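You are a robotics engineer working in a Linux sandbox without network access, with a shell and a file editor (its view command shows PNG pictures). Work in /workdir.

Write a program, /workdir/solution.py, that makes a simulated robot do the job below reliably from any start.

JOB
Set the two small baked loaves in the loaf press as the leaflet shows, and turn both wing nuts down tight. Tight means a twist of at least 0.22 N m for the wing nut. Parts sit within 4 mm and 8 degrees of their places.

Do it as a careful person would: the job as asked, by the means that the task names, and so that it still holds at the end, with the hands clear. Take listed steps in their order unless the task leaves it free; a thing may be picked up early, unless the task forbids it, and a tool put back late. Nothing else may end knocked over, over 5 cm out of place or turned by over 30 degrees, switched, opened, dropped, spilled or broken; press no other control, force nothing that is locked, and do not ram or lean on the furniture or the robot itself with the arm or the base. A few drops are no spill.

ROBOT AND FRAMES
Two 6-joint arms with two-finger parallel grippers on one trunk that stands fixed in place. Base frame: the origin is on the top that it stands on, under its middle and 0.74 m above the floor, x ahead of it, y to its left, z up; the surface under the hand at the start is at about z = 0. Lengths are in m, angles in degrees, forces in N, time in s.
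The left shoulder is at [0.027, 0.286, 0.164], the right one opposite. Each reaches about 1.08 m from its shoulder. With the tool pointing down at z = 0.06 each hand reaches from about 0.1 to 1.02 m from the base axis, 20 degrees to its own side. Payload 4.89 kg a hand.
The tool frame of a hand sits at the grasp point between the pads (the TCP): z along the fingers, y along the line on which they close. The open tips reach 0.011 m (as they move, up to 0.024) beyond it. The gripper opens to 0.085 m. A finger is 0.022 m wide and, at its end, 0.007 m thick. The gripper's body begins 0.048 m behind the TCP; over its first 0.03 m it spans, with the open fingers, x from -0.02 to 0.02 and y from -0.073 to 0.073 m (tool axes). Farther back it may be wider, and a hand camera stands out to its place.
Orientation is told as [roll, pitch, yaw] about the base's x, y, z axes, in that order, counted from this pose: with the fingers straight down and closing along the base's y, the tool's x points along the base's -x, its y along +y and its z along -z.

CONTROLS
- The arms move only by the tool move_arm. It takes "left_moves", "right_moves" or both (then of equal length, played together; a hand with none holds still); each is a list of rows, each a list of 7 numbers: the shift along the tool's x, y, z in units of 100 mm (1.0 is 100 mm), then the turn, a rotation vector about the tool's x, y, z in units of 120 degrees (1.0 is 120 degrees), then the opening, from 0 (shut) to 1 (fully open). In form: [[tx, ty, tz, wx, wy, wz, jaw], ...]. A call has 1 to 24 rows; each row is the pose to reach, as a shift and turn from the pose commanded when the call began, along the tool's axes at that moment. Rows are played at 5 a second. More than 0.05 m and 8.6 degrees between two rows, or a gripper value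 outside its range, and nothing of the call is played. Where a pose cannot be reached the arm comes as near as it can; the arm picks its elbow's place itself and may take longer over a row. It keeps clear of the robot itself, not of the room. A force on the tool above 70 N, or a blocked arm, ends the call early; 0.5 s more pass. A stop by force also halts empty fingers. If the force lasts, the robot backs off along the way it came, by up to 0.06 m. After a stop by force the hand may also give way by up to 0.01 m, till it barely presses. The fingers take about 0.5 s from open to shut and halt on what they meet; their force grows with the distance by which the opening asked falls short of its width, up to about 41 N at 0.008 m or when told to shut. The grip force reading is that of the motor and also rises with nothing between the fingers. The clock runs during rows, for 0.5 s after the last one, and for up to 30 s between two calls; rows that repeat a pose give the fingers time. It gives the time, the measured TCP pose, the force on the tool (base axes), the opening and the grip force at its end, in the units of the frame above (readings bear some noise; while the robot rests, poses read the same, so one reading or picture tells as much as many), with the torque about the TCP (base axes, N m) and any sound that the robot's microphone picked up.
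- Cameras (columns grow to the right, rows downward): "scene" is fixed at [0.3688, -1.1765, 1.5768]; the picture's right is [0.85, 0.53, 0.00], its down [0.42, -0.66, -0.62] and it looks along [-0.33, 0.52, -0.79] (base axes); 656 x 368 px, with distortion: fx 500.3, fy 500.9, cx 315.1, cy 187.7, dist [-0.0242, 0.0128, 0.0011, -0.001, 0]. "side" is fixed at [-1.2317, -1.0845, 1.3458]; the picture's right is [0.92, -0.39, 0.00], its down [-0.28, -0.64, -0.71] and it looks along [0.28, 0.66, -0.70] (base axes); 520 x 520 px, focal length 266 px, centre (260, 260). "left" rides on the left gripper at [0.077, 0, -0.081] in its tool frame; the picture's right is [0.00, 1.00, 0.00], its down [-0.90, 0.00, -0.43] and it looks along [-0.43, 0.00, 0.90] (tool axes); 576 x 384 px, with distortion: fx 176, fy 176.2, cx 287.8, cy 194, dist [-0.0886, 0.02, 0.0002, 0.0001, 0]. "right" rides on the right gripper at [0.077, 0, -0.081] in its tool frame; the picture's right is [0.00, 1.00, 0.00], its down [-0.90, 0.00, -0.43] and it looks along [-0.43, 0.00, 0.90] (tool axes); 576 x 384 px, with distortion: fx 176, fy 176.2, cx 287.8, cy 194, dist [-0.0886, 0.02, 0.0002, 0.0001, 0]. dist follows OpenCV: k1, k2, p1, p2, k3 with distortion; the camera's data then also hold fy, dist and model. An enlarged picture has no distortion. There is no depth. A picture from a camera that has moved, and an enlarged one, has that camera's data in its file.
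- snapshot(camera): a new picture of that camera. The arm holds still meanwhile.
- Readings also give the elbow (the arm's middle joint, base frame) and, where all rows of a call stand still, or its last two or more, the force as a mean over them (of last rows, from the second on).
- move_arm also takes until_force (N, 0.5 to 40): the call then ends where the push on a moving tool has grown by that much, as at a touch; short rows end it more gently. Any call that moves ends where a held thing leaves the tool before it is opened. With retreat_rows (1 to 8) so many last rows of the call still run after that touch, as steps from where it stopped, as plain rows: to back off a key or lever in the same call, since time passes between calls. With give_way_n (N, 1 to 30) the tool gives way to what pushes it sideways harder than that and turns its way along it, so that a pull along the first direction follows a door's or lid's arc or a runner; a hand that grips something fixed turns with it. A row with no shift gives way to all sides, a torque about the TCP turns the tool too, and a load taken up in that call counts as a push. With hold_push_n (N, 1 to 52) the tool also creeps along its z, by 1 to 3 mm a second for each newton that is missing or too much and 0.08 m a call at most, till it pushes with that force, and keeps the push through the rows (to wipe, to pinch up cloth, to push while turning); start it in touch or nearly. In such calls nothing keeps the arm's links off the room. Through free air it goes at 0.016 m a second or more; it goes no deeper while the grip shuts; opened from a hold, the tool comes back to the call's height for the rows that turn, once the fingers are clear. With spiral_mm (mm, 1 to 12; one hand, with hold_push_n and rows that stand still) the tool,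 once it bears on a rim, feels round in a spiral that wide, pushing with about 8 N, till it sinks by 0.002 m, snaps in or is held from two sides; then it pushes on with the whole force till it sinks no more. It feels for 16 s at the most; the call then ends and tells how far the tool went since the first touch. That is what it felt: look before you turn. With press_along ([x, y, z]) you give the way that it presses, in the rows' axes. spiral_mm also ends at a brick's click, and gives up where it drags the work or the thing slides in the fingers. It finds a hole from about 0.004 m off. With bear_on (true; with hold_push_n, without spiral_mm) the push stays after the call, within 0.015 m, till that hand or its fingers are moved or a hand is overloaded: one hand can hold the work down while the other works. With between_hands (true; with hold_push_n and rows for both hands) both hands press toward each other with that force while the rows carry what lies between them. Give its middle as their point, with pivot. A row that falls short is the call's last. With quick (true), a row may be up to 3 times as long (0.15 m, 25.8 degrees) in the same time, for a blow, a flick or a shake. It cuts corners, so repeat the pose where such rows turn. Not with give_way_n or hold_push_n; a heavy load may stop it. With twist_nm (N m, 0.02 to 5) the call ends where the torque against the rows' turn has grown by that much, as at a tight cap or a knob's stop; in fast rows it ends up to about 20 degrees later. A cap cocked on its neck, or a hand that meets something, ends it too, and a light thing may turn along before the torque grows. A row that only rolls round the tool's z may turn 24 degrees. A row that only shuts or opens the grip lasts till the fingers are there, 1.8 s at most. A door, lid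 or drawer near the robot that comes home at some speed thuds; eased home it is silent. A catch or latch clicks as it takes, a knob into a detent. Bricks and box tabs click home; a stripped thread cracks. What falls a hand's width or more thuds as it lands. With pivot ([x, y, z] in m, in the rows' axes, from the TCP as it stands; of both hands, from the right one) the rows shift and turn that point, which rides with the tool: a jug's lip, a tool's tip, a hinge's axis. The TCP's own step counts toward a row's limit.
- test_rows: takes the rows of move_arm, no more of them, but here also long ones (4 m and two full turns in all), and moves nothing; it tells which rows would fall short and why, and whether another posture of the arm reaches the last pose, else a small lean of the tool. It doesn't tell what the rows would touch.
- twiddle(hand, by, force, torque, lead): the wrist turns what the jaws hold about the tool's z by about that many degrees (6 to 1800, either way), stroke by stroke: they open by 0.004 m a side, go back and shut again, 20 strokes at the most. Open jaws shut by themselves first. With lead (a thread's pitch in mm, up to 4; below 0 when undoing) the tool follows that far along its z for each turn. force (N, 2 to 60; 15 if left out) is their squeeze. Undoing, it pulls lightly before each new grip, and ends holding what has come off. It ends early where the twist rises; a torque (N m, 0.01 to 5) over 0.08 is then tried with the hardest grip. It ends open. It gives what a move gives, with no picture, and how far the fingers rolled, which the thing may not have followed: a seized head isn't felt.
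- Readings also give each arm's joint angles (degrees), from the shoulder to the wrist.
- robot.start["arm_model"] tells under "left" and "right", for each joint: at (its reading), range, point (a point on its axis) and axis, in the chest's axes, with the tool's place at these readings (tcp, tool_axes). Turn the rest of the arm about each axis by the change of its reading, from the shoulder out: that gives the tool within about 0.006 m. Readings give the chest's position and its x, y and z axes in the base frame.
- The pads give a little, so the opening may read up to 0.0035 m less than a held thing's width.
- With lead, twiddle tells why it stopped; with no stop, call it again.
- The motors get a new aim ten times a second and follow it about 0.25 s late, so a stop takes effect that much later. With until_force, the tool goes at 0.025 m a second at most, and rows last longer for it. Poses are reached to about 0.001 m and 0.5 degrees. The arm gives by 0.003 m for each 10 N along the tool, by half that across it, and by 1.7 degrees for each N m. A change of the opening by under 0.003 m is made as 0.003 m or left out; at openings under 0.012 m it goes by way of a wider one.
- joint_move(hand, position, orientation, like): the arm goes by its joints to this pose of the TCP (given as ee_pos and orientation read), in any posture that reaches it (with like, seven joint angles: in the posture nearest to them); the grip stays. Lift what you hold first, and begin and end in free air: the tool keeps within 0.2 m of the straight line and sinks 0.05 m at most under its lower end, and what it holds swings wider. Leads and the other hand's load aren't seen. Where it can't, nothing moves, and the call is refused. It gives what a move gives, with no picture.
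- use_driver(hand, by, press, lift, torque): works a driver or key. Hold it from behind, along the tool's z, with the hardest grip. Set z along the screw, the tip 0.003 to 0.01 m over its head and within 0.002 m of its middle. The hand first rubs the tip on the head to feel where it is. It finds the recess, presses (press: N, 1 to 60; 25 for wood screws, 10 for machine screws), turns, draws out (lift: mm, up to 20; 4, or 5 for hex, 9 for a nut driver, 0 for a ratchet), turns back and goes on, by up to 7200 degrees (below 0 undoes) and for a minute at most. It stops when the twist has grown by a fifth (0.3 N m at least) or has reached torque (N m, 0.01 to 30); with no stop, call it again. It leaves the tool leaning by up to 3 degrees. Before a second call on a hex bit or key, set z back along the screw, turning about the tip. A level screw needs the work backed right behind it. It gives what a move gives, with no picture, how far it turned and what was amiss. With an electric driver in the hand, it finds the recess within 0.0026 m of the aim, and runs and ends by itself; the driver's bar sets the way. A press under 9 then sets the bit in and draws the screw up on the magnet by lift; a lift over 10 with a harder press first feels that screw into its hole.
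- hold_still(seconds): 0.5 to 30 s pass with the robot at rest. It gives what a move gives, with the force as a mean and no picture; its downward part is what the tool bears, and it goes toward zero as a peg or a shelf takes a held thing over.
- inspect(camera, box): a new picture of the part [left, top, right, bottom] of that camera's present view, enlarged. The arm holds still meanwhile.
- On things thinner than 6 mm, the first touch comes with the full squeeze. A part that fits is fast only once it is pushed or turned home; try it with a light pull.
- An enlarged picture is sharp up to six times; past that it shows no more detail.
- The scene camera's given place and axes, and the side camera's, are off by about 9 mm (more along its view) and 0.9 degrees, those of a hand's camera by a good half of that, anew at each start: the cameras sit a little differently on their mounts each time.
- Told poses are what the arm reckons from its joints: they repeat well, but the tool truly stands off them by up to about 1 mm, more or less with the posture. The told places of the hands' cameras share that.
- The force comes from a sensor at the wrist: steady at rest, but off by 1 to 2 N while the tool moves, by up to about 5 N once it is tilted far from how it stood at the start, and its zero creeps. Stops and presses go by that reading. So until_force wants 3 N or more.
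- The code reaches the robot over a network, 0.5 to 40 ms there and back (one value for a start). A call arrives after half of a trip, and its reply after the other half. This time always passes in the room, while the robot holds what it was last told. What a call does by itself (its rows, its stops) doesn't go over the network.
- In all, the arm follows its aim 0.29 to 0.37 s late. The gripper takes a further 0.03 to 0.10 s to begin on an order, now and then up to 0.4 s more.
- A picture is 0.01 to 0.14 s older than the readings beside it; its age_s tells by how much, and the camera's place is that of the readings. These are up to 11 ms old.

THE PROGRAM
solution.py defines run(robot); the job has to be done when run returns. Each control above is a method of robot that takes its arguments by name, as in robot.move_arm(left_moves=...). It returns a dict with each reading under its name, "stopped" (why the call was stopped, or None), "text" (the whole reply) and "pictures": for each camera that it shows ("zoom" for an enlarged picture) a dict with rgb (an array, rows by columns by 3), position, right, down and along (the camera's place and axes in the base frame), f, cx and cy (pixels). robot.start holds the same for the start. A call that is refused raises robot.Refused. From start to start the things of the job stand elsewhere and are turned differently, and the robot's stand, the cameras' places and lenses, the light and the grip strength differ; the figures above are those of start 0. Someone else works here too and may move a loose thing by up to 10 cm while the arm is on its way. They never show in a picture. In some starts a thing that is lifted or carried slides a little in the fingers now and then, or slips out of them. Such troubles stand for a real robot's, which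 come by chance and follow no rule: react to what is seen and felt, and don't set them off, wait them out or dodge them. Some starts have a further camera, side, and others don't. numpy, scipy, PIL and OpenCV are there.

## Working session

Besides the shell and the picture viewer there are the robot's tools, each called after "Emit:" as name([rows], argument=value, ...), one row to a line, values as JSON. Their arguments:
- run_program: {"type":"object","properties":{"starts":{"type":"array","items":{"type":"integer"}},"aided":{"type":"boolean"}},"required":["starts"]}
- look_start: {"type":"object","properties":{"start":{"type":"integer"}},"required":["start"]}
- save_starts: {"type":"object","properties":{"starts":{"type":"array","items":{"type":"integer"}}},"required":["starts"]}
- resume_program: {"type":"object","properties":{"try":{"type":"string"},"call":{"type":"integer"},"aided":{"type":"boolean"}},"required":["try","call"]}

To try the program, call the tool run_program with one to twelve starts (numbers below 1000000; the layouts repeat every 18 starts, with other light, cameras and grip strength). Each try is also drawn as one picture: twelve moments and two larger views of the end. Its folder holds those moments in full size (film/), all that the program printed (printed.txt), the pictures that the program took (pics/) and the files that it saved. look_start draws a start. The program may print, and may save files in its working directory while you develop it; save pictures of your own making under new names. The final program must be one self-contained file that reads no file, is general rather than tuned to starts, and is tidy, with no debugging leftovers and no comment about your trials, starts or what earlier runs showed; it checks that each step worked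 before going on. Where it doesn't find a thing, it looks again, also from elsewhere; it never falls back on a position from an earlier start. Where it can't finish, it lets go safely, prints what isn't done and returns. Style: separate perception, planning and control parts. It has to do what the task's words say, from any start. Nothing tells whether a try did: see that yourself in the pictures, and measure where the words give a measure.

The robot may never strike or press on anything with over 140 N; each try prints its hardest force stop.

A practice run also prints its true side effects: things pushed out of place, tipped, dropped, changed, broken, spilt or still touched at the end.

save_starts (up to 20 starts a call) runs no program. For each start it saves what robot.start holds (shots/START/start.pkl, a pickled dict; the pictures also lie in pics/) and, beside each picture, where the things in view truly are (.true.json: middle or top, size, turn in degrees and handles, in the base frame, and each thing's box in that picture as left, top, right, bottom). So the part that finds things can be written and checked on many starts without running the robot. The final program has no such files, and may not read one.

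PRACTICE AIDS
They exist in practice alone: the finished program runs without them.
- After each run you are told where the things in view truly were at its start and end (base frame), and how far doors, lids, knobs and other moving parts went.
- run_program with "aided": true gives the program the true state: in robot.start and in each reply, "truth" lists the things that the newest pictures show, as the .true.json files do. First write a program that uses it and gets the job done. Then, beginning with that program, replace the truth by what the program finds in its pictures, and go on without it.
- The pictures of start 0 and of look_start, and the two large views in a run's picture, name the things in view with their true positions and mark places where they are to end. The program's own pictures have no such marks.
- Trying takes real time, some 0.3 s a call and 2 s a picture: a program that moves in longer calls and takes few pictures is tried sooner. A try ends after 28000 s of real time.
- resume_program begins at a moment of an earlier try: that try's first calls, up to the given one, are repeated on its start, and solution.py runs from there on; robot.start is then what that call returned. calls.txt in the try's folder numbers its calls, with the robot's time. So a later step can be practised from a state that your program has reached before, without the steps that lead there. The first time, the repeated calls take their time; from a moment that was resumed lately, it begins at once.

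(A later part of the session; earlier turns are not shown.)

```bash
cd /workdir && ls && wc -l src/*.py && ls runs | tail -8 && diff -rq src /tmp/src037
```

```text
data
dev
lst.py
pics
runs
shots
solution.py
src
start0
   167 src/a_geometry.py
   316 src/b_edges.py
   107 src/c_shapes.py
   151 src/d_kinds.py
   317 src/e_finder.py
    85 src/f_scene.py
   195 src/l_grips.py
    93 src/m_kinematics.py
   109 src/n_room.py
    37 src/o_paths.py
   379 src/p_planner.py
   156 src/s_arms.py
    51 src/t_mover.py
   180 src/u_surveyor.py
   294 src/v_handler.py
   128 src/w_screwing.py
   192 src/x_job.py
  2957 total
037_start170
037_start171
039_start172
039_start173
039_start174
039_start176
039_start178
039_start179
Files src/l_grips.py and /tmp/src037/l_grips.py differ
Files src/p_planner.py and /tmp/src037/p_planner.py differ
Files src/t_mover.py and /tmp/src037/t_mover.py differ
Files src/v_handler.py and /tmp/src037/v_handler.py differ
```

```bash
cd /workdir && cat src/x_job.py
```

```text
# ======================================================================================
# The job
# ======================================================================================

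Step = collections.namedtuple("Step", "name is_done work")


class Job:
    """Works on the first of the leaflet's steps that is not done, and sets things in order after each setback."""
    ROUNDS = 24

    def __init__(self, robot):
        start = robot.start
        chest = pose(np.array(start["chest axes"]).T, start["chest position"])
        kinematics = {hand: Kinematics(start["arm_model"][hand], chest) for hand in HANDS}
        self.arms = Arms(robot)
        feet, hands = [arm.points[0] for arm in kinematics.values()], [self.arms.pose(hand)[:3, 3] for hand in HANDS]
        self.scene = Scene(feet, hands)
        self.planner = Planner(Router(kinematics, self.scene))
        self.mover = Mover(self.arms, self.planner.router)
        self.surveyor = Surveyor(self.mover, {hand: HandCamera(self.arms, hand) for hand in HANDS}, self.scene)
        self.handler = Handler(self.mover, self.surveyor, self.planner)
        self.doubts = collections.Counter()  # how often each part has been gone for with each hand and grip
        self.steps = self._steps()

    def _steps(self):
        base, moulds, plates, sides = self.scene.base, self.scene.of_kind(MOULD), self.scene.of_kind(PLATE), (-1, 1)
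        nuts = [Screwing(self.handler, nut_seat(base, side)) for side in sides]
        return [
            Step("finding the parts", lambda: self.surveyor.calibrated, self.surveyor.survey),
            Step("setting the base level", lambda: base.placed, self._steady_base),
            self._filling("the moulds", [mould_seat(base, side) for side in sides]),
            self._filling("the loaves", [loaf_seat(mould) for mould in moulds]),
            self._filling("the pressing plates", [plate_seat(mould) for mould in moulds]),
            self._filling("the spacers", [spacer_seat(plate) for plate in plates]),
            self._filling("the bar", [bar_seat(base)]),
            self._filling("the washers", [washer_seat(base, side) for side in sides]),
            self._filling("the wing nuts", [nut.seat for nut in nuts]),
            Step("running the wing nuts down", lambda: all(nut.seated for nut in nuts),
                 lambda: next(nut for nut in nuts if not nut.seated).run_down()),
            Step("tightening the wing nuts", lambda: all(nut.tight for nut in nuts),
                 lambda: next(nut for nut in nuts if not nut.tight).tighten()),
        ]

    def _filling(self, name, seats):
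        return Step(name, lambda: all(seat.thing for seat in seats),
                    lambda: self._fill_one([seat for seat in seats if not seat.thing]))

    def undone(self):
        return [step for step in self.steps if not step.is_done()]

    def work(self):
        rounds, setbacks, shaken = collections.Counter(), collections.Counter(), False
        while self.undone():
            step = self.undone()[0]
            rounds[step.name] += 1
            if rounds[step.name] > self.ROUNDS:
                raise Unfinished("it has been tried too often")
            try:
                if shaken:
                    self._recover(look_round=setbacks[step.name] % 3 == 0)
                    shaken = False
                if not step.is_done():
                    step.work()
            except (Setback, ArithmeticError, LookupError, ValueError) as setback:
                setbacks[step.name], shaken = setbacks[step.name] + 1, True
                print(f"Setback: {setback}.")

    def _recover(self, look_round):
        self.handler.withdraw()
        if self.surveyor.calibrated:
            if self.scene.base.lost:
                self.surveyor.search(self.scene.base)
            if self.mover.load:
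                self.handler.unload()
            if look_round:
                self.surveyor.refresh()

    def _cost(self, plan):
        """The cost of a transfer or a drag, raised for trying the same again and for changing hands."""
        doubts = self.doubts[plan.thing, plan.hand, id(plan.grip)]
        return plan.cost + 0.5 * doubts + 0.2 * (plan.hand != self.handler.hand)

    def _note_try(self, plan):
        self.doubts[plan.thing, plan.hand, id(plan.grip)] += 1

    def _tries(self, thing):
        return sum(count for (tried, *_), count in self.doubts.items() if tried is thing)

    def _carry_out(self, transfers):
        """Carries out the first of the transfers for which there are ways. Tells whether there was one."""
        transfer = next(filter(self.mover.rehearses, transfers), None)
        if transfer:
            self._note_try(transfer)
            if transfer.seat.hidden:
                self.handler.preview(transfer)
            self.handler.pick(transfer)
            self.handler.place(transfer.seat, transfer.grip, transfer.place)
        return transfer is not None

    def _steady_base(self):
        """Brings a base that overhangs the board onto it: at first as a whole, or else end by end."""
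        base = self.scene.base
        if base.lost:
            self.surveyor.search(base)
        tries = self._tries(base)
        if tries < 8 and not self.planner.is_steady(base.pose):
            for seat in self.planner.level_places(base)[:1]:
                self._make_room(seat.pose @ seat.variants[0])
            places = self.planner.level_places(base)
            ways = (self._drag_base, self._lift_base) if tries else (self._lift_base, self._drag_base)
            if any(way(base, places) for way in ways):
                return
        self._make_room(base.pose)
        base.placed = True

    def _lift_base(self, base, places):
        lifted = self._carry_out(itertools.islice(self.planner.lifts(base, places), Planner.CHOICES))
        if lifted:
            self.handler.refit(base)
        return lifted

    def _drag_base(self, base, places):
        for drag in itertools.islice(self.planner.drags(base, places, self._cost), 2 * Planner.CHOICES):
            self.mover.park(other(drag.hand))
            if self.mover.way(drag.hand, drag.pick.above, [drag.pick.tool, *thinned(drag.tools, 10)]):
                self._note_try(drag)
                self.handler.drag(drag)
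                return True
        return False

    def _make_room(self, place):
        """Stands aside the wing nuts that lie so close to the base's place that the filled press would hem them in."""
        slab, standing = BASE.solids[0].at(place), [rest for rest in NUT.landings if rest.tilt < 45]
        for nut in self.scene.of_kind(NUT):
            if nut.pose is None or self._tries(nut) > 3:
                continue
            if nut.lost:
                self.surveyor.search(nut)
            if nut.pose[2, 2] < 0.7 and slab.distances(nut.middle[None])[0] < 0.07:
                self._carry_out(self.planner.removals(nut, standing, [slab]))

    def _fill_one(self, seats):
        """Brings a part on towards one of the empty seats."""
        loose = [thing for thing in self.scene.of_kind(seats[0].kind) if not thing.placed]
        for thing in loose:
            if thing.lost and self._turns_up_seated(thing, [seat for seat in seats if not seat.shallow]):
                return
        if not self._carry_out(self.planner.choices([thing for thing in loose if not thing.lost], seats, self._cost)):
            for thing in loose:
                self.scene.lose(thing)
            raise Setback(f"no hand can take a {loose[0].kind.name} where it lies")

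    def _turns_up_seated(self, thing, seats):
        """Looks for a lost part, and tells whether it has ended in one of the seats."""
        reach = np.inf if thing in self.surveyor.missed else 0.04
        near = [seat for seat in seats
                if thing.pose is not None and np.hypot(*(seat.pose[:3, 3] - thing.middle)[:2]) < reach]
        if not any(self.handler.look_into(seat, thing) for seat in near):
            self.surveyor.search(thing)
            for seat in seats:
                if seat.holds(thing.pose):
                    seat.book(thing)
        return thing.placed

    def _empty_hand(self):
        if self.mover.load:
            self.mover.load.transfer = None
            self.handler.unload()

    def clear_hands(self):
        """Puts down whatever is held, and takes both hands up out of the way."""
        withdraw = self.handler.withdraw
        parkings = [functools.partial(self.mover.park, hand) for hand in HANDS]
        for action in (withdraw, self._empty_hand, withdraw, *parkings):
            try:
                action()
            except Setback as setback:
                print(f"While clearing the hands: {setback}.")


def run(robot):
    job = Job(robot)
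    try:
        job.work()
        print("The loaves are in the press, and both wing nuts are tight.")
    except Unfinished as reason:
        print(f"Not done, because {reason}: {', '.join(step.name for step in job.undone())}.")
    finally:
        job.clear_hands()
```

```bash
cd /workdir && cat src/e_finder.py src/f_scene.py
```

```text
# ======================================================================================
# Perception: finding the board and the parts
# ======================================================================================

def square(point, reach):
    """The region (x from, x to, y from, y to) round a point."""
    return point[0] - reach, point[0] + reach, point[1] - reach, point[1] + reach


class Plan:
    """A level grid over a region, on which views can be laid together."""

    def __init__(self, region, step):
        self.step = step
        self.x, self.y = np.meshgrid(np.arange(*region[:2], step), np.arange(*region[2:], step))

    def points(self, z):
        return np.stack([self.x, self.y, z + 0 * self.x], -1)

    def cells(self, points):
        """The rows and the columns of points."""
        steps = np.rint((points[..., :2] - [self.x[0, 0], self.y[0, 0]]) / self.step).astype(int)
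        return steps[..., 1], steps[..., 0]

    def material(self, views, name, z, besides=()):
        """The mean likelihood of a material at a height, leaving out the pixels of some known parts."""
        total, count = np.zeros(self.x.shape, np.float32), np.zeros(self.x.shape, np.float32)
        for view in views:
            pixels = view.project(self.points(z))[0]
            known = np.zeros_like(view.filled, np.uint8)
            for thing in besides:
                known |= view.silhouette(thing.kind.shape, thing.pose)
            free = view.open_pixels() & (cv2.dilate(known, np.ones((5, 5))) == 0)
            shown = sample(free.astype(np.uint8), pixels) > 0
            total += shown * sample(view.material(name), pixels)
            count += shown
        return total / np.maximum(count, 1)

    def stencil(self, shape, T, band):
        """A filter that takes the mean over a shape's footprint, less the mean over a band round it."""
        half = int((np.abs(transform(T, shape.corners)[:, :2]).max() + band) / self.step) + 2
        inside = np.zeros((2 * half + 1, 2 * half + 1), np.uint8)
        for piece in shape.pieces:
            outline = np.rint(8 * (transform(T, piece)[:, :2] / self.step + half)).astype(np.int32)
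            cv2.fillConvexPoly(inside, cv2.convexHull(outline), 1, shift=3)
        around = band_round(inside, band / self.step)
        return (inside / inside.sum() - around / around.sum()).astype(np.float32)


def band_round(mask, width):
    gaps = cv2.distanceTransform(1 - mask, cv2.DIST_L2, 3)
    return (gaps > 0) & (gaps <= max(width, 1.5))


def lone_peaks(image, reach):
    """How far each peak of an image stands out from whatever runs on for a reach to two opposite sides."""
    ways = ring(2 * reach / MM, 0, sides=24)[:12, :2].round()
    stripes = np.max([np.minimum(*(ndimage.shift(image, side * way, order=0) for side in (-1, 1))) for way in ways], 0)
    return (image - stripes.clip(0)) * (image == ndimage.maximum_filter(image, 7))


def board_hue(views):
    """The hue of the green board as one camera shows it."""
    hues = np.vstack([view.hues()[view.filled][::23] for view in views])
    green = np.array(PLAIN_GREEN)
    for reach in (0.22, 0.15, 0.1, 0.1):
        near = np.linalg.norm(hues - green, axis=1) < reach
        if near.any():
            green = np.median(hues[near], 0)
    return green


def find_board(views, region):
    """The pose of the green board, with its y pointing away from the robot, or None."""
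    plan = Plan(region, 3 * MM)
    height = 2 * BOARD_SOLID.half[2]
    green = ndimage.binary_opening(plan.material(views, "green", height) > 0.6, iterations=3)
    if green.sum() * plan.step ** 2 < BOARD_SOLID.half[0] * BOARD_SOLID.half[1]:
        return None
    corners = cv2.boxPoints(cv2.minAreaRect(np.c_[plan.x[green], plan.y[green]].astype(np.float32))).astype(float)
    length = max(corners[1] - corners[0], corners[2] - corners[1], key=np.linalg.norm)
    guess = shift(*corners.mean(0)) @ turn(EZ, heading(length * -np.sign(length[1])))
    return fit_shape(BOARD_SHAPE, guess, views, 14 * MM, belief([0.02, 0.02, 1e-6], [1e-4, 1e-4, 3]), 0.8 * MM).pose


def find_leaflet(views, board):
    """The pose of the leaflet that stands behind the board."""
    hold = belief([0.03, 0.03, 1e-6], [1e-4, 1e-4, 3])
    fits = [fit_shape(LEAFLET_SHAPE, board @ shift(x=along) @ LEAFLET_BEHIND_BOARD, views, 16 * MM, hold, 1 * MM)
            for along in (0, -0.025, 0.025)]
    return max(fits, key=lambda fit: fit.score).pose


class Ground:
    """The table top and solids on it, on which parts come to rest."""
    TIPPINGS = [np.array([np.eye(3)] + [turn(axis, step)[:3, :3] for axis in ring(2000, 0, sides=24)])
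                for step in (8, 8, 8, 8, 4, 2, 1)]

    def __init__(self, solids):
        self.solids = solids

    def heights(self, points):
        """The height of the topmost surface at the place of each point."""
        heights = np.zeros(points.shape[:-1])
        for solid in self.solids:
            near = ((points[..., :2] > solid.low[:2]) & (points[..., :2] < solid.high[:2])).all(-1)
            if near.any():
                heights[near] = np.maximum(heights[near], solid.tops(points[near]))
        return heights

    def gap(self, kind, T):
        """How far a part stays from all that could carry it; below zero where it is sunk into something."""
        points = transform(T, kind.surface)
        low, high = points.min(0) - 0.02, points.max(0) + 0.02
        near = [solid for solid in self.solids if (solid.low < high).all() and (solid.high > low).all()]
        return min([points[:, 2].min()] + [solid.distances(points).min() for solid in near])

    def level(self, kind, T):
        """The pose of a part that is set down, without tipping, on what is under its middle."""
        return moved(T, EZ * (self.heights(transform(T, [kind.middle]))[0] - transform(T, kind.skin)[:, 2].min()))

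    def resting(self, kind, T):
        """The poses in which a part may come to rest at a place: level, and tipped over whatever is uneven there."""
        poses, centre = [self.level(kind, T)], transform(T, kind.centre)
        plan = Plan(square(centre, 1.5 * kind.radius + 0.02), max(1.5 * MM, kind.radius / 60))
        relief, points = ndimage.maximum_filter(self.heights(plan.points(0)), 2), transform(T, kind.surface)
        if np.ptp(relief[plan.cells(points + 5 * MM * unit(points - centre))]) < MM:
            return poses
        for pivot in centre + np.vstack([0 * EZ, ring(min(kind.radius / 3 / MM, 16), 0, sides=6)]):
            R = np.eye(3)
            for tippings in self.TIPPINGS:
                tipped = pivot * [1, 1, 0] + (points - pivot) @ (tippings @ R).swapaxes(1, 2)
                lifts = (relief[plan.cells(tipped)] - tipped[..., 2]).max(1)
                R = tippings[(lifts + 1e-6 * np.sign(np.arange(len(lifts)))).argmin()] @ R
            settled = pose(R, (*pivot[:2], lifts.min())) @ shift(*-pivot) @ T
            if all(turn_between(settled, known) > 5 or distance(settled, known) > 4 * MM for known in poses):
                poses.append(settled)
        return poses


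def find_bar(views, board, region):
    """Roughly the pose of the bar, by the streak of wood that it makes on the board; or None."""
    plan, height = Plan(region, 3 * MM), 2 * BOARD_SOLID.half[2]
    on_board = ndimage.binary_erosion(Ground([BOARD_SOLID.at(board)]).heights(plan.points(0)), iterations=6)
    wood = on_board * sum(plan.material(views, name, height + 0.01) for name in ("wood", "crust"))
    guesses = [shift(z=height) @ turn(EZ, yaw) for yaw in np.arange(0, 180, BAR.yaw_step)]
    responses = np.array([cv2.filter2D(wood, -1, plan.stencil(BAR.shape, T, 8 * MM)) for T in guesses])
    best, *peak = np.unravel_index(responses.argmax(), responses.shape)
    return moved(guesses[best], plan.points(0)[tuple(peak)]) if responses.max() > 0.3 else None


def colour_contrast(kind, T, views):
    """How much more of the part's material its silhouette holds than a band round it."""
    contrasts, weights = [], []
    for view in views:
        pixels, depth = view.project(transform(T, kind.shape.corners))
        band = 4 * MM * view.f / depth.mean()
        low, high = (np.clip(end, 0, view.size).astype(int) for end in (pixels.min(0) - band, pixels.max(0) + band + 2))
        if (high - low).min() > 4:
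            window = np.s_[low[1]:high[1], low[0]:high[0]]
            inside, shown = view.silhouette(kind.shape, T, low, high - low), view.open_pixels()[window]
            likely = view.material(kind.tint)[window]
            within, around = likely[shown & (inside > 0)], likely[shown & band_round(inside, band)]
            if len(around) > 20 and len(within) > 0.3 * inside.sum() > 0:
                contrasts.append(within.mean() - around.mean())
                weights.append(len(within) * (depth.mean() / view.f) ** 2)  # the area in sight
    return float(np.average(contrasts, weights=weights)) if contrasts else 0.0


def top_likeness(kind, T, view):
    """How well the colours on top of an upright part, a little inside its outline, suit its material."""
    body = kind.shape.pieces[0]
    outline = body[ConvexHull(body[:, :2]).vertices, :2]
    band = 0.75 * np.linspace(outline, np.roll(outline, 1, 0), 8, endpoint=False).reshape(-1, 2)
    probes = transform(T, np.c_[band, np.full(len(band), body[:, 2].max())])
    probes = probes[view.sees(probes)]
    return float(sample(view.material(kind.material), view.project(probes)[0][None]).mean()) if len(probes) else 0.0


def resting_belief(T, level, rolls=False, spread=8 * MM):
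    """What is known beforehand of a part that rests at about a pose."""
    rise, tilt = (0.15 * MM, 0.15) if level else (4 * MM, 7)
    hold = belief([spread, spread, rise], [tilt, tilt, 20])
    if rolls and level:
        axis = T[:3, 2]
        hold[3:, 3:] = belief(1, [0.7, 15, 20], pose(np.c_[unit(np.cross(axis, EZ)), axis, EZ]))[3:, 3:]
    return hold


def hollowness(walls, T, views):
    """Above zero where the edges inside a hollow part are seen, and below zero where they ought to be but are not."""
    matches = [EdgeMatch(view, walls, T, 3 * MM) for view in views]
    support = sum((match.pull(T, 1.2 * MM)[4] - 0.25).sum() for match in matches if match.count)
    return support / (len(views) * len(walls.samples))


def judged(kind, fit, views):
    """A fit whose score also counts what is seen within its silhouette."""
    if fit.score == 0:
        return fit
    inner = 0.0 if kind.walls is None else hollowness(kind.walls, fit.pose, views)
    colour = min(1.0, colour_contrast(kind, fit.pose, views) / 0.8)
    return replace(fit, score=(0.6 * fit.score + 0.4 * colour + 0.7 * inner) * min(1.0, 0.5 + fit.seen))


class Finder:
    """Searches views of a region for the parts of one kind: first by colour and footprint, then by their edges."""
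    HOPELESS_SCORE, GOOD_SCORE, SURE_SCORE = 0.3, 0.45, 0.68
    LEAST_CONTRAST = 0.12

    def __init__(self, kind, views, region, scene):
        self.kind, self.views, self.region, self.scene = kind, views, region, scene
        self.floor, self.heap, self.world = scene.floor(), scene.heap(), Ground(scene.solids())
        self.alike = [thing for thing in scene.known() if thing.kind.material == kind.material]
        self.least_score = self.HOPELESS_SCORE if kind is BASE else self.GOOD_SCORE  # much of the base may be covered

    def find(self, count):
        """The poses of up to count parts besides the known ones, the surest first."""
        usual, unusual = ([rest for rest in self.kind.rests if rest.usual == usual] for usual in (True, False))
        piled = [rest for rest in self.kind.rests if not rest.raised]
        fits = []
        stages = ((usual, self.floor, self.alike), (unusual, self.floor, self.alike), (piled, self.heap, ()))
        for rests, ground, besides in stages:
            places = itertools.islice(self._places(rests, ground, besides), count + 4)
            while len(self._apart(fits, self.SURE_SCORE)) < count and rests and (guesses := next(places, None)):
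                fits.append(self._best_fit(guesses, ground))
        return self._apart(fits, self.least_score)[:count]

    def misses(self, thing):
        """Whether the views show the place of a known part, and the part is not there."""
        (x, y, _), views = thing.middle, self._showing(thing.middle)
        if not (views and self.region[0] < x < self.region[1] and self.region[2] < y < self.region[3]):
            return False
        fit = self.scene.fitted(thing, views, thing.pose, 4 * MM, thing.resting_belief())
        return fit.seen > 0.3 and judged(self.kind, fit, views).score < self.least_score

    def _showing(self, point):
        """The views in which nothing but other parts may hide a point."""
        for view in self.views:
            view.blockers = []
        return [view for view in self.views if view.sees(point[None])[0]]

    def _apart(self, fits, least_score):
        """The poses of the good fits, the best first, without those in the place of a known part or a better fit."""
        middles, poses = [thing.middle for thing in self.scene.known() if thing.kind is self.kind], []
        for fit in sorted(fits, key=lambda fit: -fit.score):
            middle = transform(fit.pose, self.kind.middle)
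            nearest = min((np.hypot(*(middle - taken)[:2]) for taken in middles), default=np.inf)
            if fit.score > least_score and nearest > min(0.6 * self.kind.radius, 0.03):
                middles.append(middle)
                poses.append(fit.pose)
        return poses

    def _places(self, rests, ground, besides):
        """For one place after the other, the likeliest first: the (rest, pose) guesses that suit the colours there."""
        kind = self.kind
        plan = Plan(self.region, 3 * MM if kind.radius > 0.04 else 1.5 * MM)
        relief, guesses, responses = ground.heights(plan.points(0)), [], []
        for rest in rests:
            height = np.ptp(transform(rest.tip, kind.shape.pieces[0])[:, 2])
            likely = plan.material(self.views, kind.tint, relief + rest.raised + kind.colour_level * height, besides)
            for yaw in np.arange(0, max(rest.period, 1), kind.yaw_step):
                guesses.append((rest, kind.lying(rest, yaw)))
                responses.append(cv2.filter2D(likely, -1, plan.stencil(kind.shape, guesses[-1][1], 8 * MM)))
        responses = np.array(responses)
        peaks = lone_peaks(responses.max(0), 1.6 * kind.radius / plan.step)
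        peaks *= Ground(self.scene.furniture()).heights(plan.points(0)) == 0
        while peaks.max() > self.LEAST_CONTRAST:
            peak = np.unravel_index(peaks.argmax(), peaks.shape)
            gaps = np.hypot(plan.x - plan.x[peak], plan.y - plan.y[peak])
            near = gaps < 8 * MM
            local, x, y = responses[:, near], plan.x[near], plan.y[near]
            order = np.argsort(-local.max(1))
            if kind.radius > 0.04:
                order = [k for rest in rests for k in [k for k in order if guesses[k][0] is rest][:3]]
            yield [(guesses[k][0], shift(x[local[k].argmax()], y[local[k].argmax()]) @ guesses[k][1]) for k in order]
            peaks[gaps < min(1.2 * kind.radius, 0.05)] = 0

    def _best_fit(self, guesses, ground):
        """The best fit from the guesses at one place; a doubtful one is tried again from all round it."""
        views = self._showing(transform(ground.level(self.kind, guesses[0][1]), self.kind.middle)) or self.views
        tried = sorted(((self._rested_fit(rest, guess, ground, views), rest, guess) for rest, guess in guesses),
                       key=lambda entry: entry[0].score)
        best = tried[-1][0]
        for _, rest, guess in {id(entry[1]): entry for entry in tried}.values():
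            for way in ring(16, 0, sides=6):
                if self.HOPELESS_SCORE < best.score < self.SURE_SCORE:
                    again = self._rested_fit(rest, moved(guess, way), ground, views)
                    best = max(best, again, key=lambda fit: fit.score)
        if self.kind.walls:  # a hollow part has the same outline with its opening at the other end
            turned = best.pose @ self.kind.flip
            if hollowness(self.kind.walls, turned, views) > hollowness(self.kind.walls, best.pose, views) + 0.04:
                return replace(best, pose=turned)
        return best

    def _rested_fit(self, rest, guess, ground, views):
        fits = []
        for T in ground.resting(self.kind, guess):
            level = turn_between(T, guess) < 0.5
            hold = resting_belief(T, level, rest.rolls)
            fit = fit_shape(self.kind.shape, moved(T, EZ * rest.raised), views, 6 * MM, hold)
            if fit.score > self.HOPELESS_SCORE and not level:
                fit = fit_shape(self.kind.shape, fit.pose, views, 5 * MM, hold)
            fit = judged(self.kind, fit, views)
            fits.append(replace(fit, score=fit.score - self._doubt(rest, fit.pose)))
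        return max(fits, key=lambda fit: fit.score)

    def _doubt(self, rest, T):
        """What speaks against a pose: it is rare, unsupported or refuted, or a known part has its colour there."""
        explained = any(Ground(thing.solids()).heights(transform(T, [self.kind.middle])).any() for thing in self.alike)
        unsupported = 0.0 if rest.raised else np.clip(abs(self.world.gap(self.kind, T)) / MM - 2.5, 0, 10)
        refutations = sum(self.kind.is_alike(T, refuted)
                          for thing in self.scene.of_kind(self.kind) for refuted in thing.refuted)
        untouched = all(thing.pose is None for thing in self.scene.of_kind(self.kind))
        return (0.12 if untouched else 0.04) * (not rest.usual) + 0.04 * unsupported + 0.08 * (explained + refutations)


# ======================================================================================
# Perception: the record of the work place
# ======================================================================================

class Scene:
    """What is known of the work place: the robot's stand, the wall, the board, the leaflet and the parts."""
    REGION = (0.05, 0.64, -0.5, 0.54)
    SURROUNDINGS = [drum_solid(100, 0, 1200),              # the robot's mast
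                    box_solid(2000, 800, 0, 200, y=1050)]  # the counter to the left, with its things
    LOOSE_HEIGHT, PRESS_HEIGHT, LEAFLET_HEIGHT = 0.075, 0.17, 0.28

    def __init__(self, feet, hands):
        self.fixtures = self.SURROUNDINGS + [drum_solid(165, 0, 55).at(shift(*foot[:2])) for foot in feet]
        # Until the board has been seen, the wall may stand right behind the hands.
        self.wall = shift(x=max(0.63, *(place[0] + 0.08 for place in hands))) @ turn(EZ, -90)
        self.board = self.leaflet = None
        self.pegs = []  # those of the board, on which the washers lie
        self.things = [Thing(kind, lost=True) for kind in KINDS for _ in range(kind.count)]
        self.base = self.of_kind(BASE)[0]

    def of_kind(self, kind):
        return [thing for thing in self.things if thing.kind is kind]

    def known(self, without=()):
        return [thing for thing in self.things if not thing.lost and thing not in without]

    def unknown_height(self):
        """The height under which things may stand that are not where they are thought to be."""
        if self.leaflet is None:
            return self.LEAFLET_HEIGHT
        return self.PRESS_HEIGHT if self.base.lost else self.LOOSE_HEIGHT

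    def furniture(self):
        """The solids that have nothing to do with the job."""
        leaflets = [] if self.leaflet is None else [LEAFLET_SOLID.at(self.leaflet)]
        return self.fixtures + [WALL_SOLID.at(self.wall)] + leaflets

    def bodies(self, without=()):
        """The solids of the parts and of the pegs."""
        return self.pegs + [solid for thing in self.known(without) for solid in thing.solids()]

    def floor(self):
        """The table and the bare board."""
        return Ground([] if self.board is None else [BOARD_SOLID.at(self.board)])

    def heap(self, without=()):
        """The table with the board and all that lies on them."""
        return Ground(self.floor().solids + self.bodies(without))

    def solids(self, without=()):
        return self.furniture() + self.heap(without).solids

    def fitted(self, thing, views, guess, reach, hold):
        """A fit of a part's pose that leaves out the edges which other parts hide."""
        for view in views:
            view.blockers = [(near.kind.walls or near.kind.shape, near.pose) for near in self.known([thing])
                             if distance(near.pose, guess) < near.kind.radius + thing.kind.radius + 0.1]
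        fit = fit_shape(thing.kind.shape, guess, views, reach, hold)
        if thing.kind.is_round:
            fit.pose = unspun(fit.pose, guess)
        return fit

    def move_board(self, T):
        self.pegs, self.board = [peg.at(T @ inverse(self.board)) for peg in self.pegs], T

    def refute(self, thing):
        """Notes that a close look has not shown a part in the pose on record."""
        thing.refuted += (thing.pose,)
        self.lose(thing)

    def lose(self, thing):
        """Marks a part as one to be searched for. What has been placed on the base is lost along with it."""
        for other_thing in self.things:
            other_thing.lost |= other_thing is thing or (thing is self.base and other_thing.placed)

    def record(self, thing, T):
        """Notes where a part has been found. What has been placed on the base has moved along with it."""
        if thing is self.base and thing.pose is not None:
            T = min(T @ BASE.symmetries, key=lambda variant: turn_between(variant, thing.pose))
            for rider in self.things:
                if rider.placed and rider is not thing:
                    rider.pose, rider.lost = T @ inverse(thing.pose) @ rider.pose, False
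        thing.pose, thing.lost = T, False
```

```bash
cd /workdir && cat src/u_surveyor.py src/t_mover.py
```

```text
# ======================================================================================
# Control: looking round
# ======================================================================================

def vantage(camera, point, yaw, lean, length):
    """The tool pose that sets a hand's camera at a distance from a point."""
    axes = turn(EZ, yaw) @ turn(EY, lean) @ DOWN
    return moved(axes, point - transform(axes, camera.mount[:3, 3] + length * EZ))


class Surveyor:
    """Moves the hand cameras about to calibrate them and to find things."""
    OVERLOOKS = {"left": ((0.46, 0.23), (0.26, 0.29)), "right": ((0.46, -0.18), (0.26, -0.25))}
    HALVES = {"left": (-0.04, 0.54), "right": (-0.5, 0.1)}
    SIDES = {"left": 1, "right": -1}
    CALIBRATION_SIGHTS = ((90, 10), (20, 30), (-20, -25), (-90, 25))  # yaw and lean
    SEARCH_SIGHTS, CLOSE_SIGHTS = ((-90, 10), (0, -12)), ((90, 24), (0, -26), (-90, 24))
    SWEEP = [np.array([x, y, 0.02]) for x in (0.18, 0.39, 0.6) for y in (-0.48, -0.24, 0.0, 0.24, 0.48)]
    GOOD_CALIBRATION = 0.5
    HEIGHTS = (0.4, 0.36, 0.43)

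    def __init__(self, mover, cameras, scene):
        self.mover, self.cameras, self.scene = mover, cameras, scene
        self.heights = itertools.cycle(self.HEIGHTS)
        self.calibrated = False
        self.missed = set()  # the parts that have been searched for everywhere in vain

    def look(self, hand, points, tiles=1):
        view = self.cameras[hand].look_at(points, tiles)
        if self.scene.leaflet is not None:
            view.add_screen(LEAFLET_SHAPE, self.scene.leaflet)
        return view

    def _look_past_load(self, hand, points):
        view, load = self.look(hand, points, tiles=2), self.mover.load
        if load and load.hand == hand:
            view.add_screen(load.thing.kind.shape, view.tool @ load.in_hand)
        return view

    def overlook(self):
        """For each hand, views of its half of the table, from another height than the last time."""
        views, height = {}, next(self.heights)
        for hand, spots in self.OVERLOOKS.items():
            corners = np.array([(x, y, 0.02) for x in Scene.REGION[:2] for y in self.HALVES[hand]])
            views[hand] = []
            for x, y in spots:
                self.mover.travel(hand, shift(x, y, height) @ turn(EZ, -90 * self.SIDES[hand]) @ DOWN)
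                views[hand].append(self._look_past_load(hand, corners))
            self.mover.park(hand)
        return views

    def survey(self):
        """Finds the board, calibrates both cameras on the bar, and then finds all the parts."""
        self.scene.leaflet = None
        by_hand = self.overlook()
        views = by_hand["left"] + by_hand["right"]
        for hand in HANDS:
            self.cameras[hand].green = board_hue(by_hand[hand])
            for view in by_hand[hand]:
                view.green = self.cameras[hand].green
        self._find_furniture(views)
        bar = find_bar(views, self.scene.board, Scene.REGION)
        if bar is None:
            raise Setback("the bar is not in sight")
        for hand in HANDS:
            self._calibrate(hand, bar, by_hand[hand])
        self._find_furniture(views)
        for view in views:
            view.add_screen(LEAFLET_SHAPE, self.scene.leaflet)
        self._find_lost(self.scene.things, views, Scene.REGION)
        washers = [washer for washer in self.scene.of_kind(WASHER) if not washer.lost]
        self.scene.pegs = [PEG_SOLID.at(shift(*washer.middle[:2])) for washer in washers]
        self.calibrated = True

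    def _find_furniture(self, views):
        board = find_board(views, Scene.REGION)
        if board is None:
            raise Setback("the board is not in sight")
        self.scene.board, self.scene.wall = board, board @ WALL_BEHIND_BOARD
        self.scene.leaflet = find_leaflet(views, board)

    def _find_lost(self, things, views, region):
        """Finds the given lost parts in the views, and also the loose ones that have gone from their places."""
        scene, held = self.scene, self.mover.load and self.mover.load.thing
        loose = [thing for thing in scene.things if thing is not held and (thing is scene.base or not thing.placed)]
        gone = [thing for thing in loose if not thing.lost and Finder(thing.kind, views, region, scene).misses(thing)]
        for thing in gone:
            scene.lose(thing)
        for kind in KINDS:
            wanted = [thing for thing in loose if thing.kind is kind and thing.lost and thing in [*things, *gone]]
            for T in Finder(kind, views, region, scene).find(len(wanted)):
                nearest = min((thing for thing in wanted if thing.lost),
                              key=lambda thing: thing.pose is not None and distance(thing.pose, T))
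                scene.record(nearest, T)

    def _calibrate(self, hand, bar, overlooks):
        camera, middle = self.cameras[hand], transform(bar, BAR.middle)
        around = transform(bar, block(310, 90, 0, 14))
        views = [self.look(hand, around) for _ in self._stations(hand, middle, self.CALIBRATION_SIGHTS, 0.26)]
        if len(views) < 3:
            raise Setback("there is no room to look at the bar")
        hold, best = belief([0.01, 0.01, 0.1 * MM], [0.05, 0.05, 3]), (None, 0.0)
        for offset in [0 * EX] + [7 * MM * sign * axis for axis in (EX, EY, EZ) for sign in (-1, 1)]:
            guess = moved(camera.told_mount, offset)
            found = calibrated_mount(camera.told_mount, guess, views + overlooks, BAR.shape, bar, hold)
            best = max(best, found, key=lambda entry: entry[1])
        if best[1] < self.GOOD_CALIBRATION:
            raise Setback(f"the {hand} camera's views do not agree")
        camera.mount = best[0]
        for view in overlooks:
            view.remount(camera.mount)

    def stand_over(self, hand, point, yaw, lean, length):
        """Brings a camera as near to a wanted vantage as the room allows. Tells whether there is room at all."""
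        self.mover.park(other(hand))
        reach = self.mover.router.reach(hand, floor=self.scene.unknown_height())
        inward = unit(np.array([0.36, 0.15 * self.SIDES[hand], point[2]]) - point)
        yieldings = itertools.product((0, 0.06, 0.12, 0.2), (0, 30, -30, 180), (1, 0.6, 0), (0, 0.02, 0.04, 0.07))
        for pull, swerve, share, extra in yieldings:
            T = vantage(self.cameras[hand], point + pull * inward, yaw + swerve, share * lean, length + extra)
            if reach.check(T[None], self.mover.arms.opening[hand])[1][0] > 8 * MM and self.mover.way(hand, T):
                self.mover.travel(hand, T)
                return True
        return False

    def _stations(self, hand, point, sights, length):
        """Takes a camera to each of the sights of a point for which there is room."""
        return (yaw for yaw, lean in sights if self.stand_over(hand, point, self.SIDES[hand] * yaw, lean, length))

    def _look_round(self, place, reach, sights, length):
        """Views of the region round a place, and that region."""
        hand, region = HANDS[bool(place[1] < self.scene.board[1, 3])], square(place, reach)
        corners = np.array([(x, y, z) for x in region[:2] for y in region[2:] for z in (0, place[2] + 0.02)])
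        return [self._look_past_load(hand, corners) for _ in self._stations(hand, place, sights, length)], region

    def _search_round(self, thing, place):
        place, reach = place * [1, 1, 0] + 0.02 * EZ, 0.12 + thing.kind.radius
        views, region = self._look_round(place, reach, self.SEARCH_SIGHTS, 0.33)
        if views:
            self._find_lost([thing], views, region)

    def _examine(self, thing):
        """Finds a part anew in close views from all round it, which show better how it lies."""
        radius = thing.kind.radius
        views, region = self._look_round(thing.middle, radius + 0.03, self.CLOSE_SIGHTS, 0.17 + 0.6 * radius)
        if len(views) > 1:
            self.scene.lose(thing)
            self._find_lost([thing], views, region)
            if thing.lost:
                self.scene.refute(thing)

    def search(self, thing):
        """Looks for a lost part: round where it was last seen, then over the whole table, and then place by place."""
        last = transform(self.scene.board, 0 * EZ) if thing.pose is None else thing.middle
        places = sorted(self.SWEEP, key=lambda place: np.linalg.norm(place - last))
        for place in [last] * (thing.pose is not None) + [None] + places:
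            if place is None:
                self.refresh()
            else:
                self._search_round(thing, place)
            if not thing.lost:
                self._examine(thing)
            if not thing.lost:
                return
        failure = Unfinished if thing in self.missed else Setback
        self.missed.add(thing)
        raise failure(f"a {thing.kind.name} is not to be found")

    def refresh(self):
        """Looks over the whole table for the board and all the loose parts."""
        for hand in HANDS:
            self.mover.park(hand)
        views = sum(self.overlook().values(), [])
        board = find_board(views, Scene.REGION)
        known = self.scene.board
        if board is not None and (distance(board, known) > 5 * MM or turn_between(board, known) > 1.5):
            self.scene.move_board(board)
        self._find_lost(self.scene.things, views, Scene.REGION)


class Mover:
    """Takes one hand at a time along planned routes, with the other one out of the way."""
    ROUTES_TRIED = 6

    def __init__(self, arms, router):
        self.arms, self.router = arms, router
        self.load = None

    def _routes(self, hand, target):
        load = self.load if self.load and self.load.hand == hand else None
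        gap = max(self.arms.gap(hand), self.arms.opening[hand])
        return itertools.islice(self.router.routes(hand, self.arms.aim, target, gap, load), self.ROUTES_TRIED)

    def way(self, hand, target, onward=()):
        """A route to a pose that the robot expects to manage, as it does the poses after it; or None."""
        room = Arms.ROWS_PER_CALL - len(onward)
        return next((path for path in self._routes(hand, target)
                     if self.arms.can_play(hand, thinned(path, room) + list(onward))), None)

    def travel(self, hand, target):
        """Goes to a pose and comes to rest there."""
        path = self.way(hand, target)
        if path is None:
            raise Setback(f"the {hand} hand finds no free way")
        stopped = self.arms.play(hand, path)
        self.arms.settle(hand)
        if stopped:
            raise Setback(f"the {hand} hand was stopped on its way")

    def park(self, hand):
        if distance(self.arms.aim[hand], PARKED[hand]) > 0.01:
            self.travel(hand, PARKED[hand])

    def rehearses(self, transfer):
        """Whether there are ways for the whole of a transfer."""
        hand, pick, place = transfer.hand, transfer.pick, transfer.place
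        self.park(other(hand))
        load = Load(hand, transfer.thing, inverse(transfer.grip.tool), transfer.grip)
        lifted = {**self.arms.aim, hand: moved(pick.tool, Planner.FIRST_LIFT * pick.up)}
        carries = itertools.islice(self.router.routes(hand, lifted, place.above, load.grip.width, load), 2)
        return any(self.way(hand, pick.above, [pick.tool, *thinned(carry, 12), place.tool]) for carry in carries)

    def slide(self, hand, offset, step=0.03):
        """Moves the tool straight by an offset."""
        self.arms.go(hand, moved(self.arms.aim[hand], offset), step)

    def feel(self, hand, target, force, step):
        """Moves slowly towards a pose; tells whether it met something on the way."""
        return bool(self.arms.go(hand, target, step, until_force=force))
```

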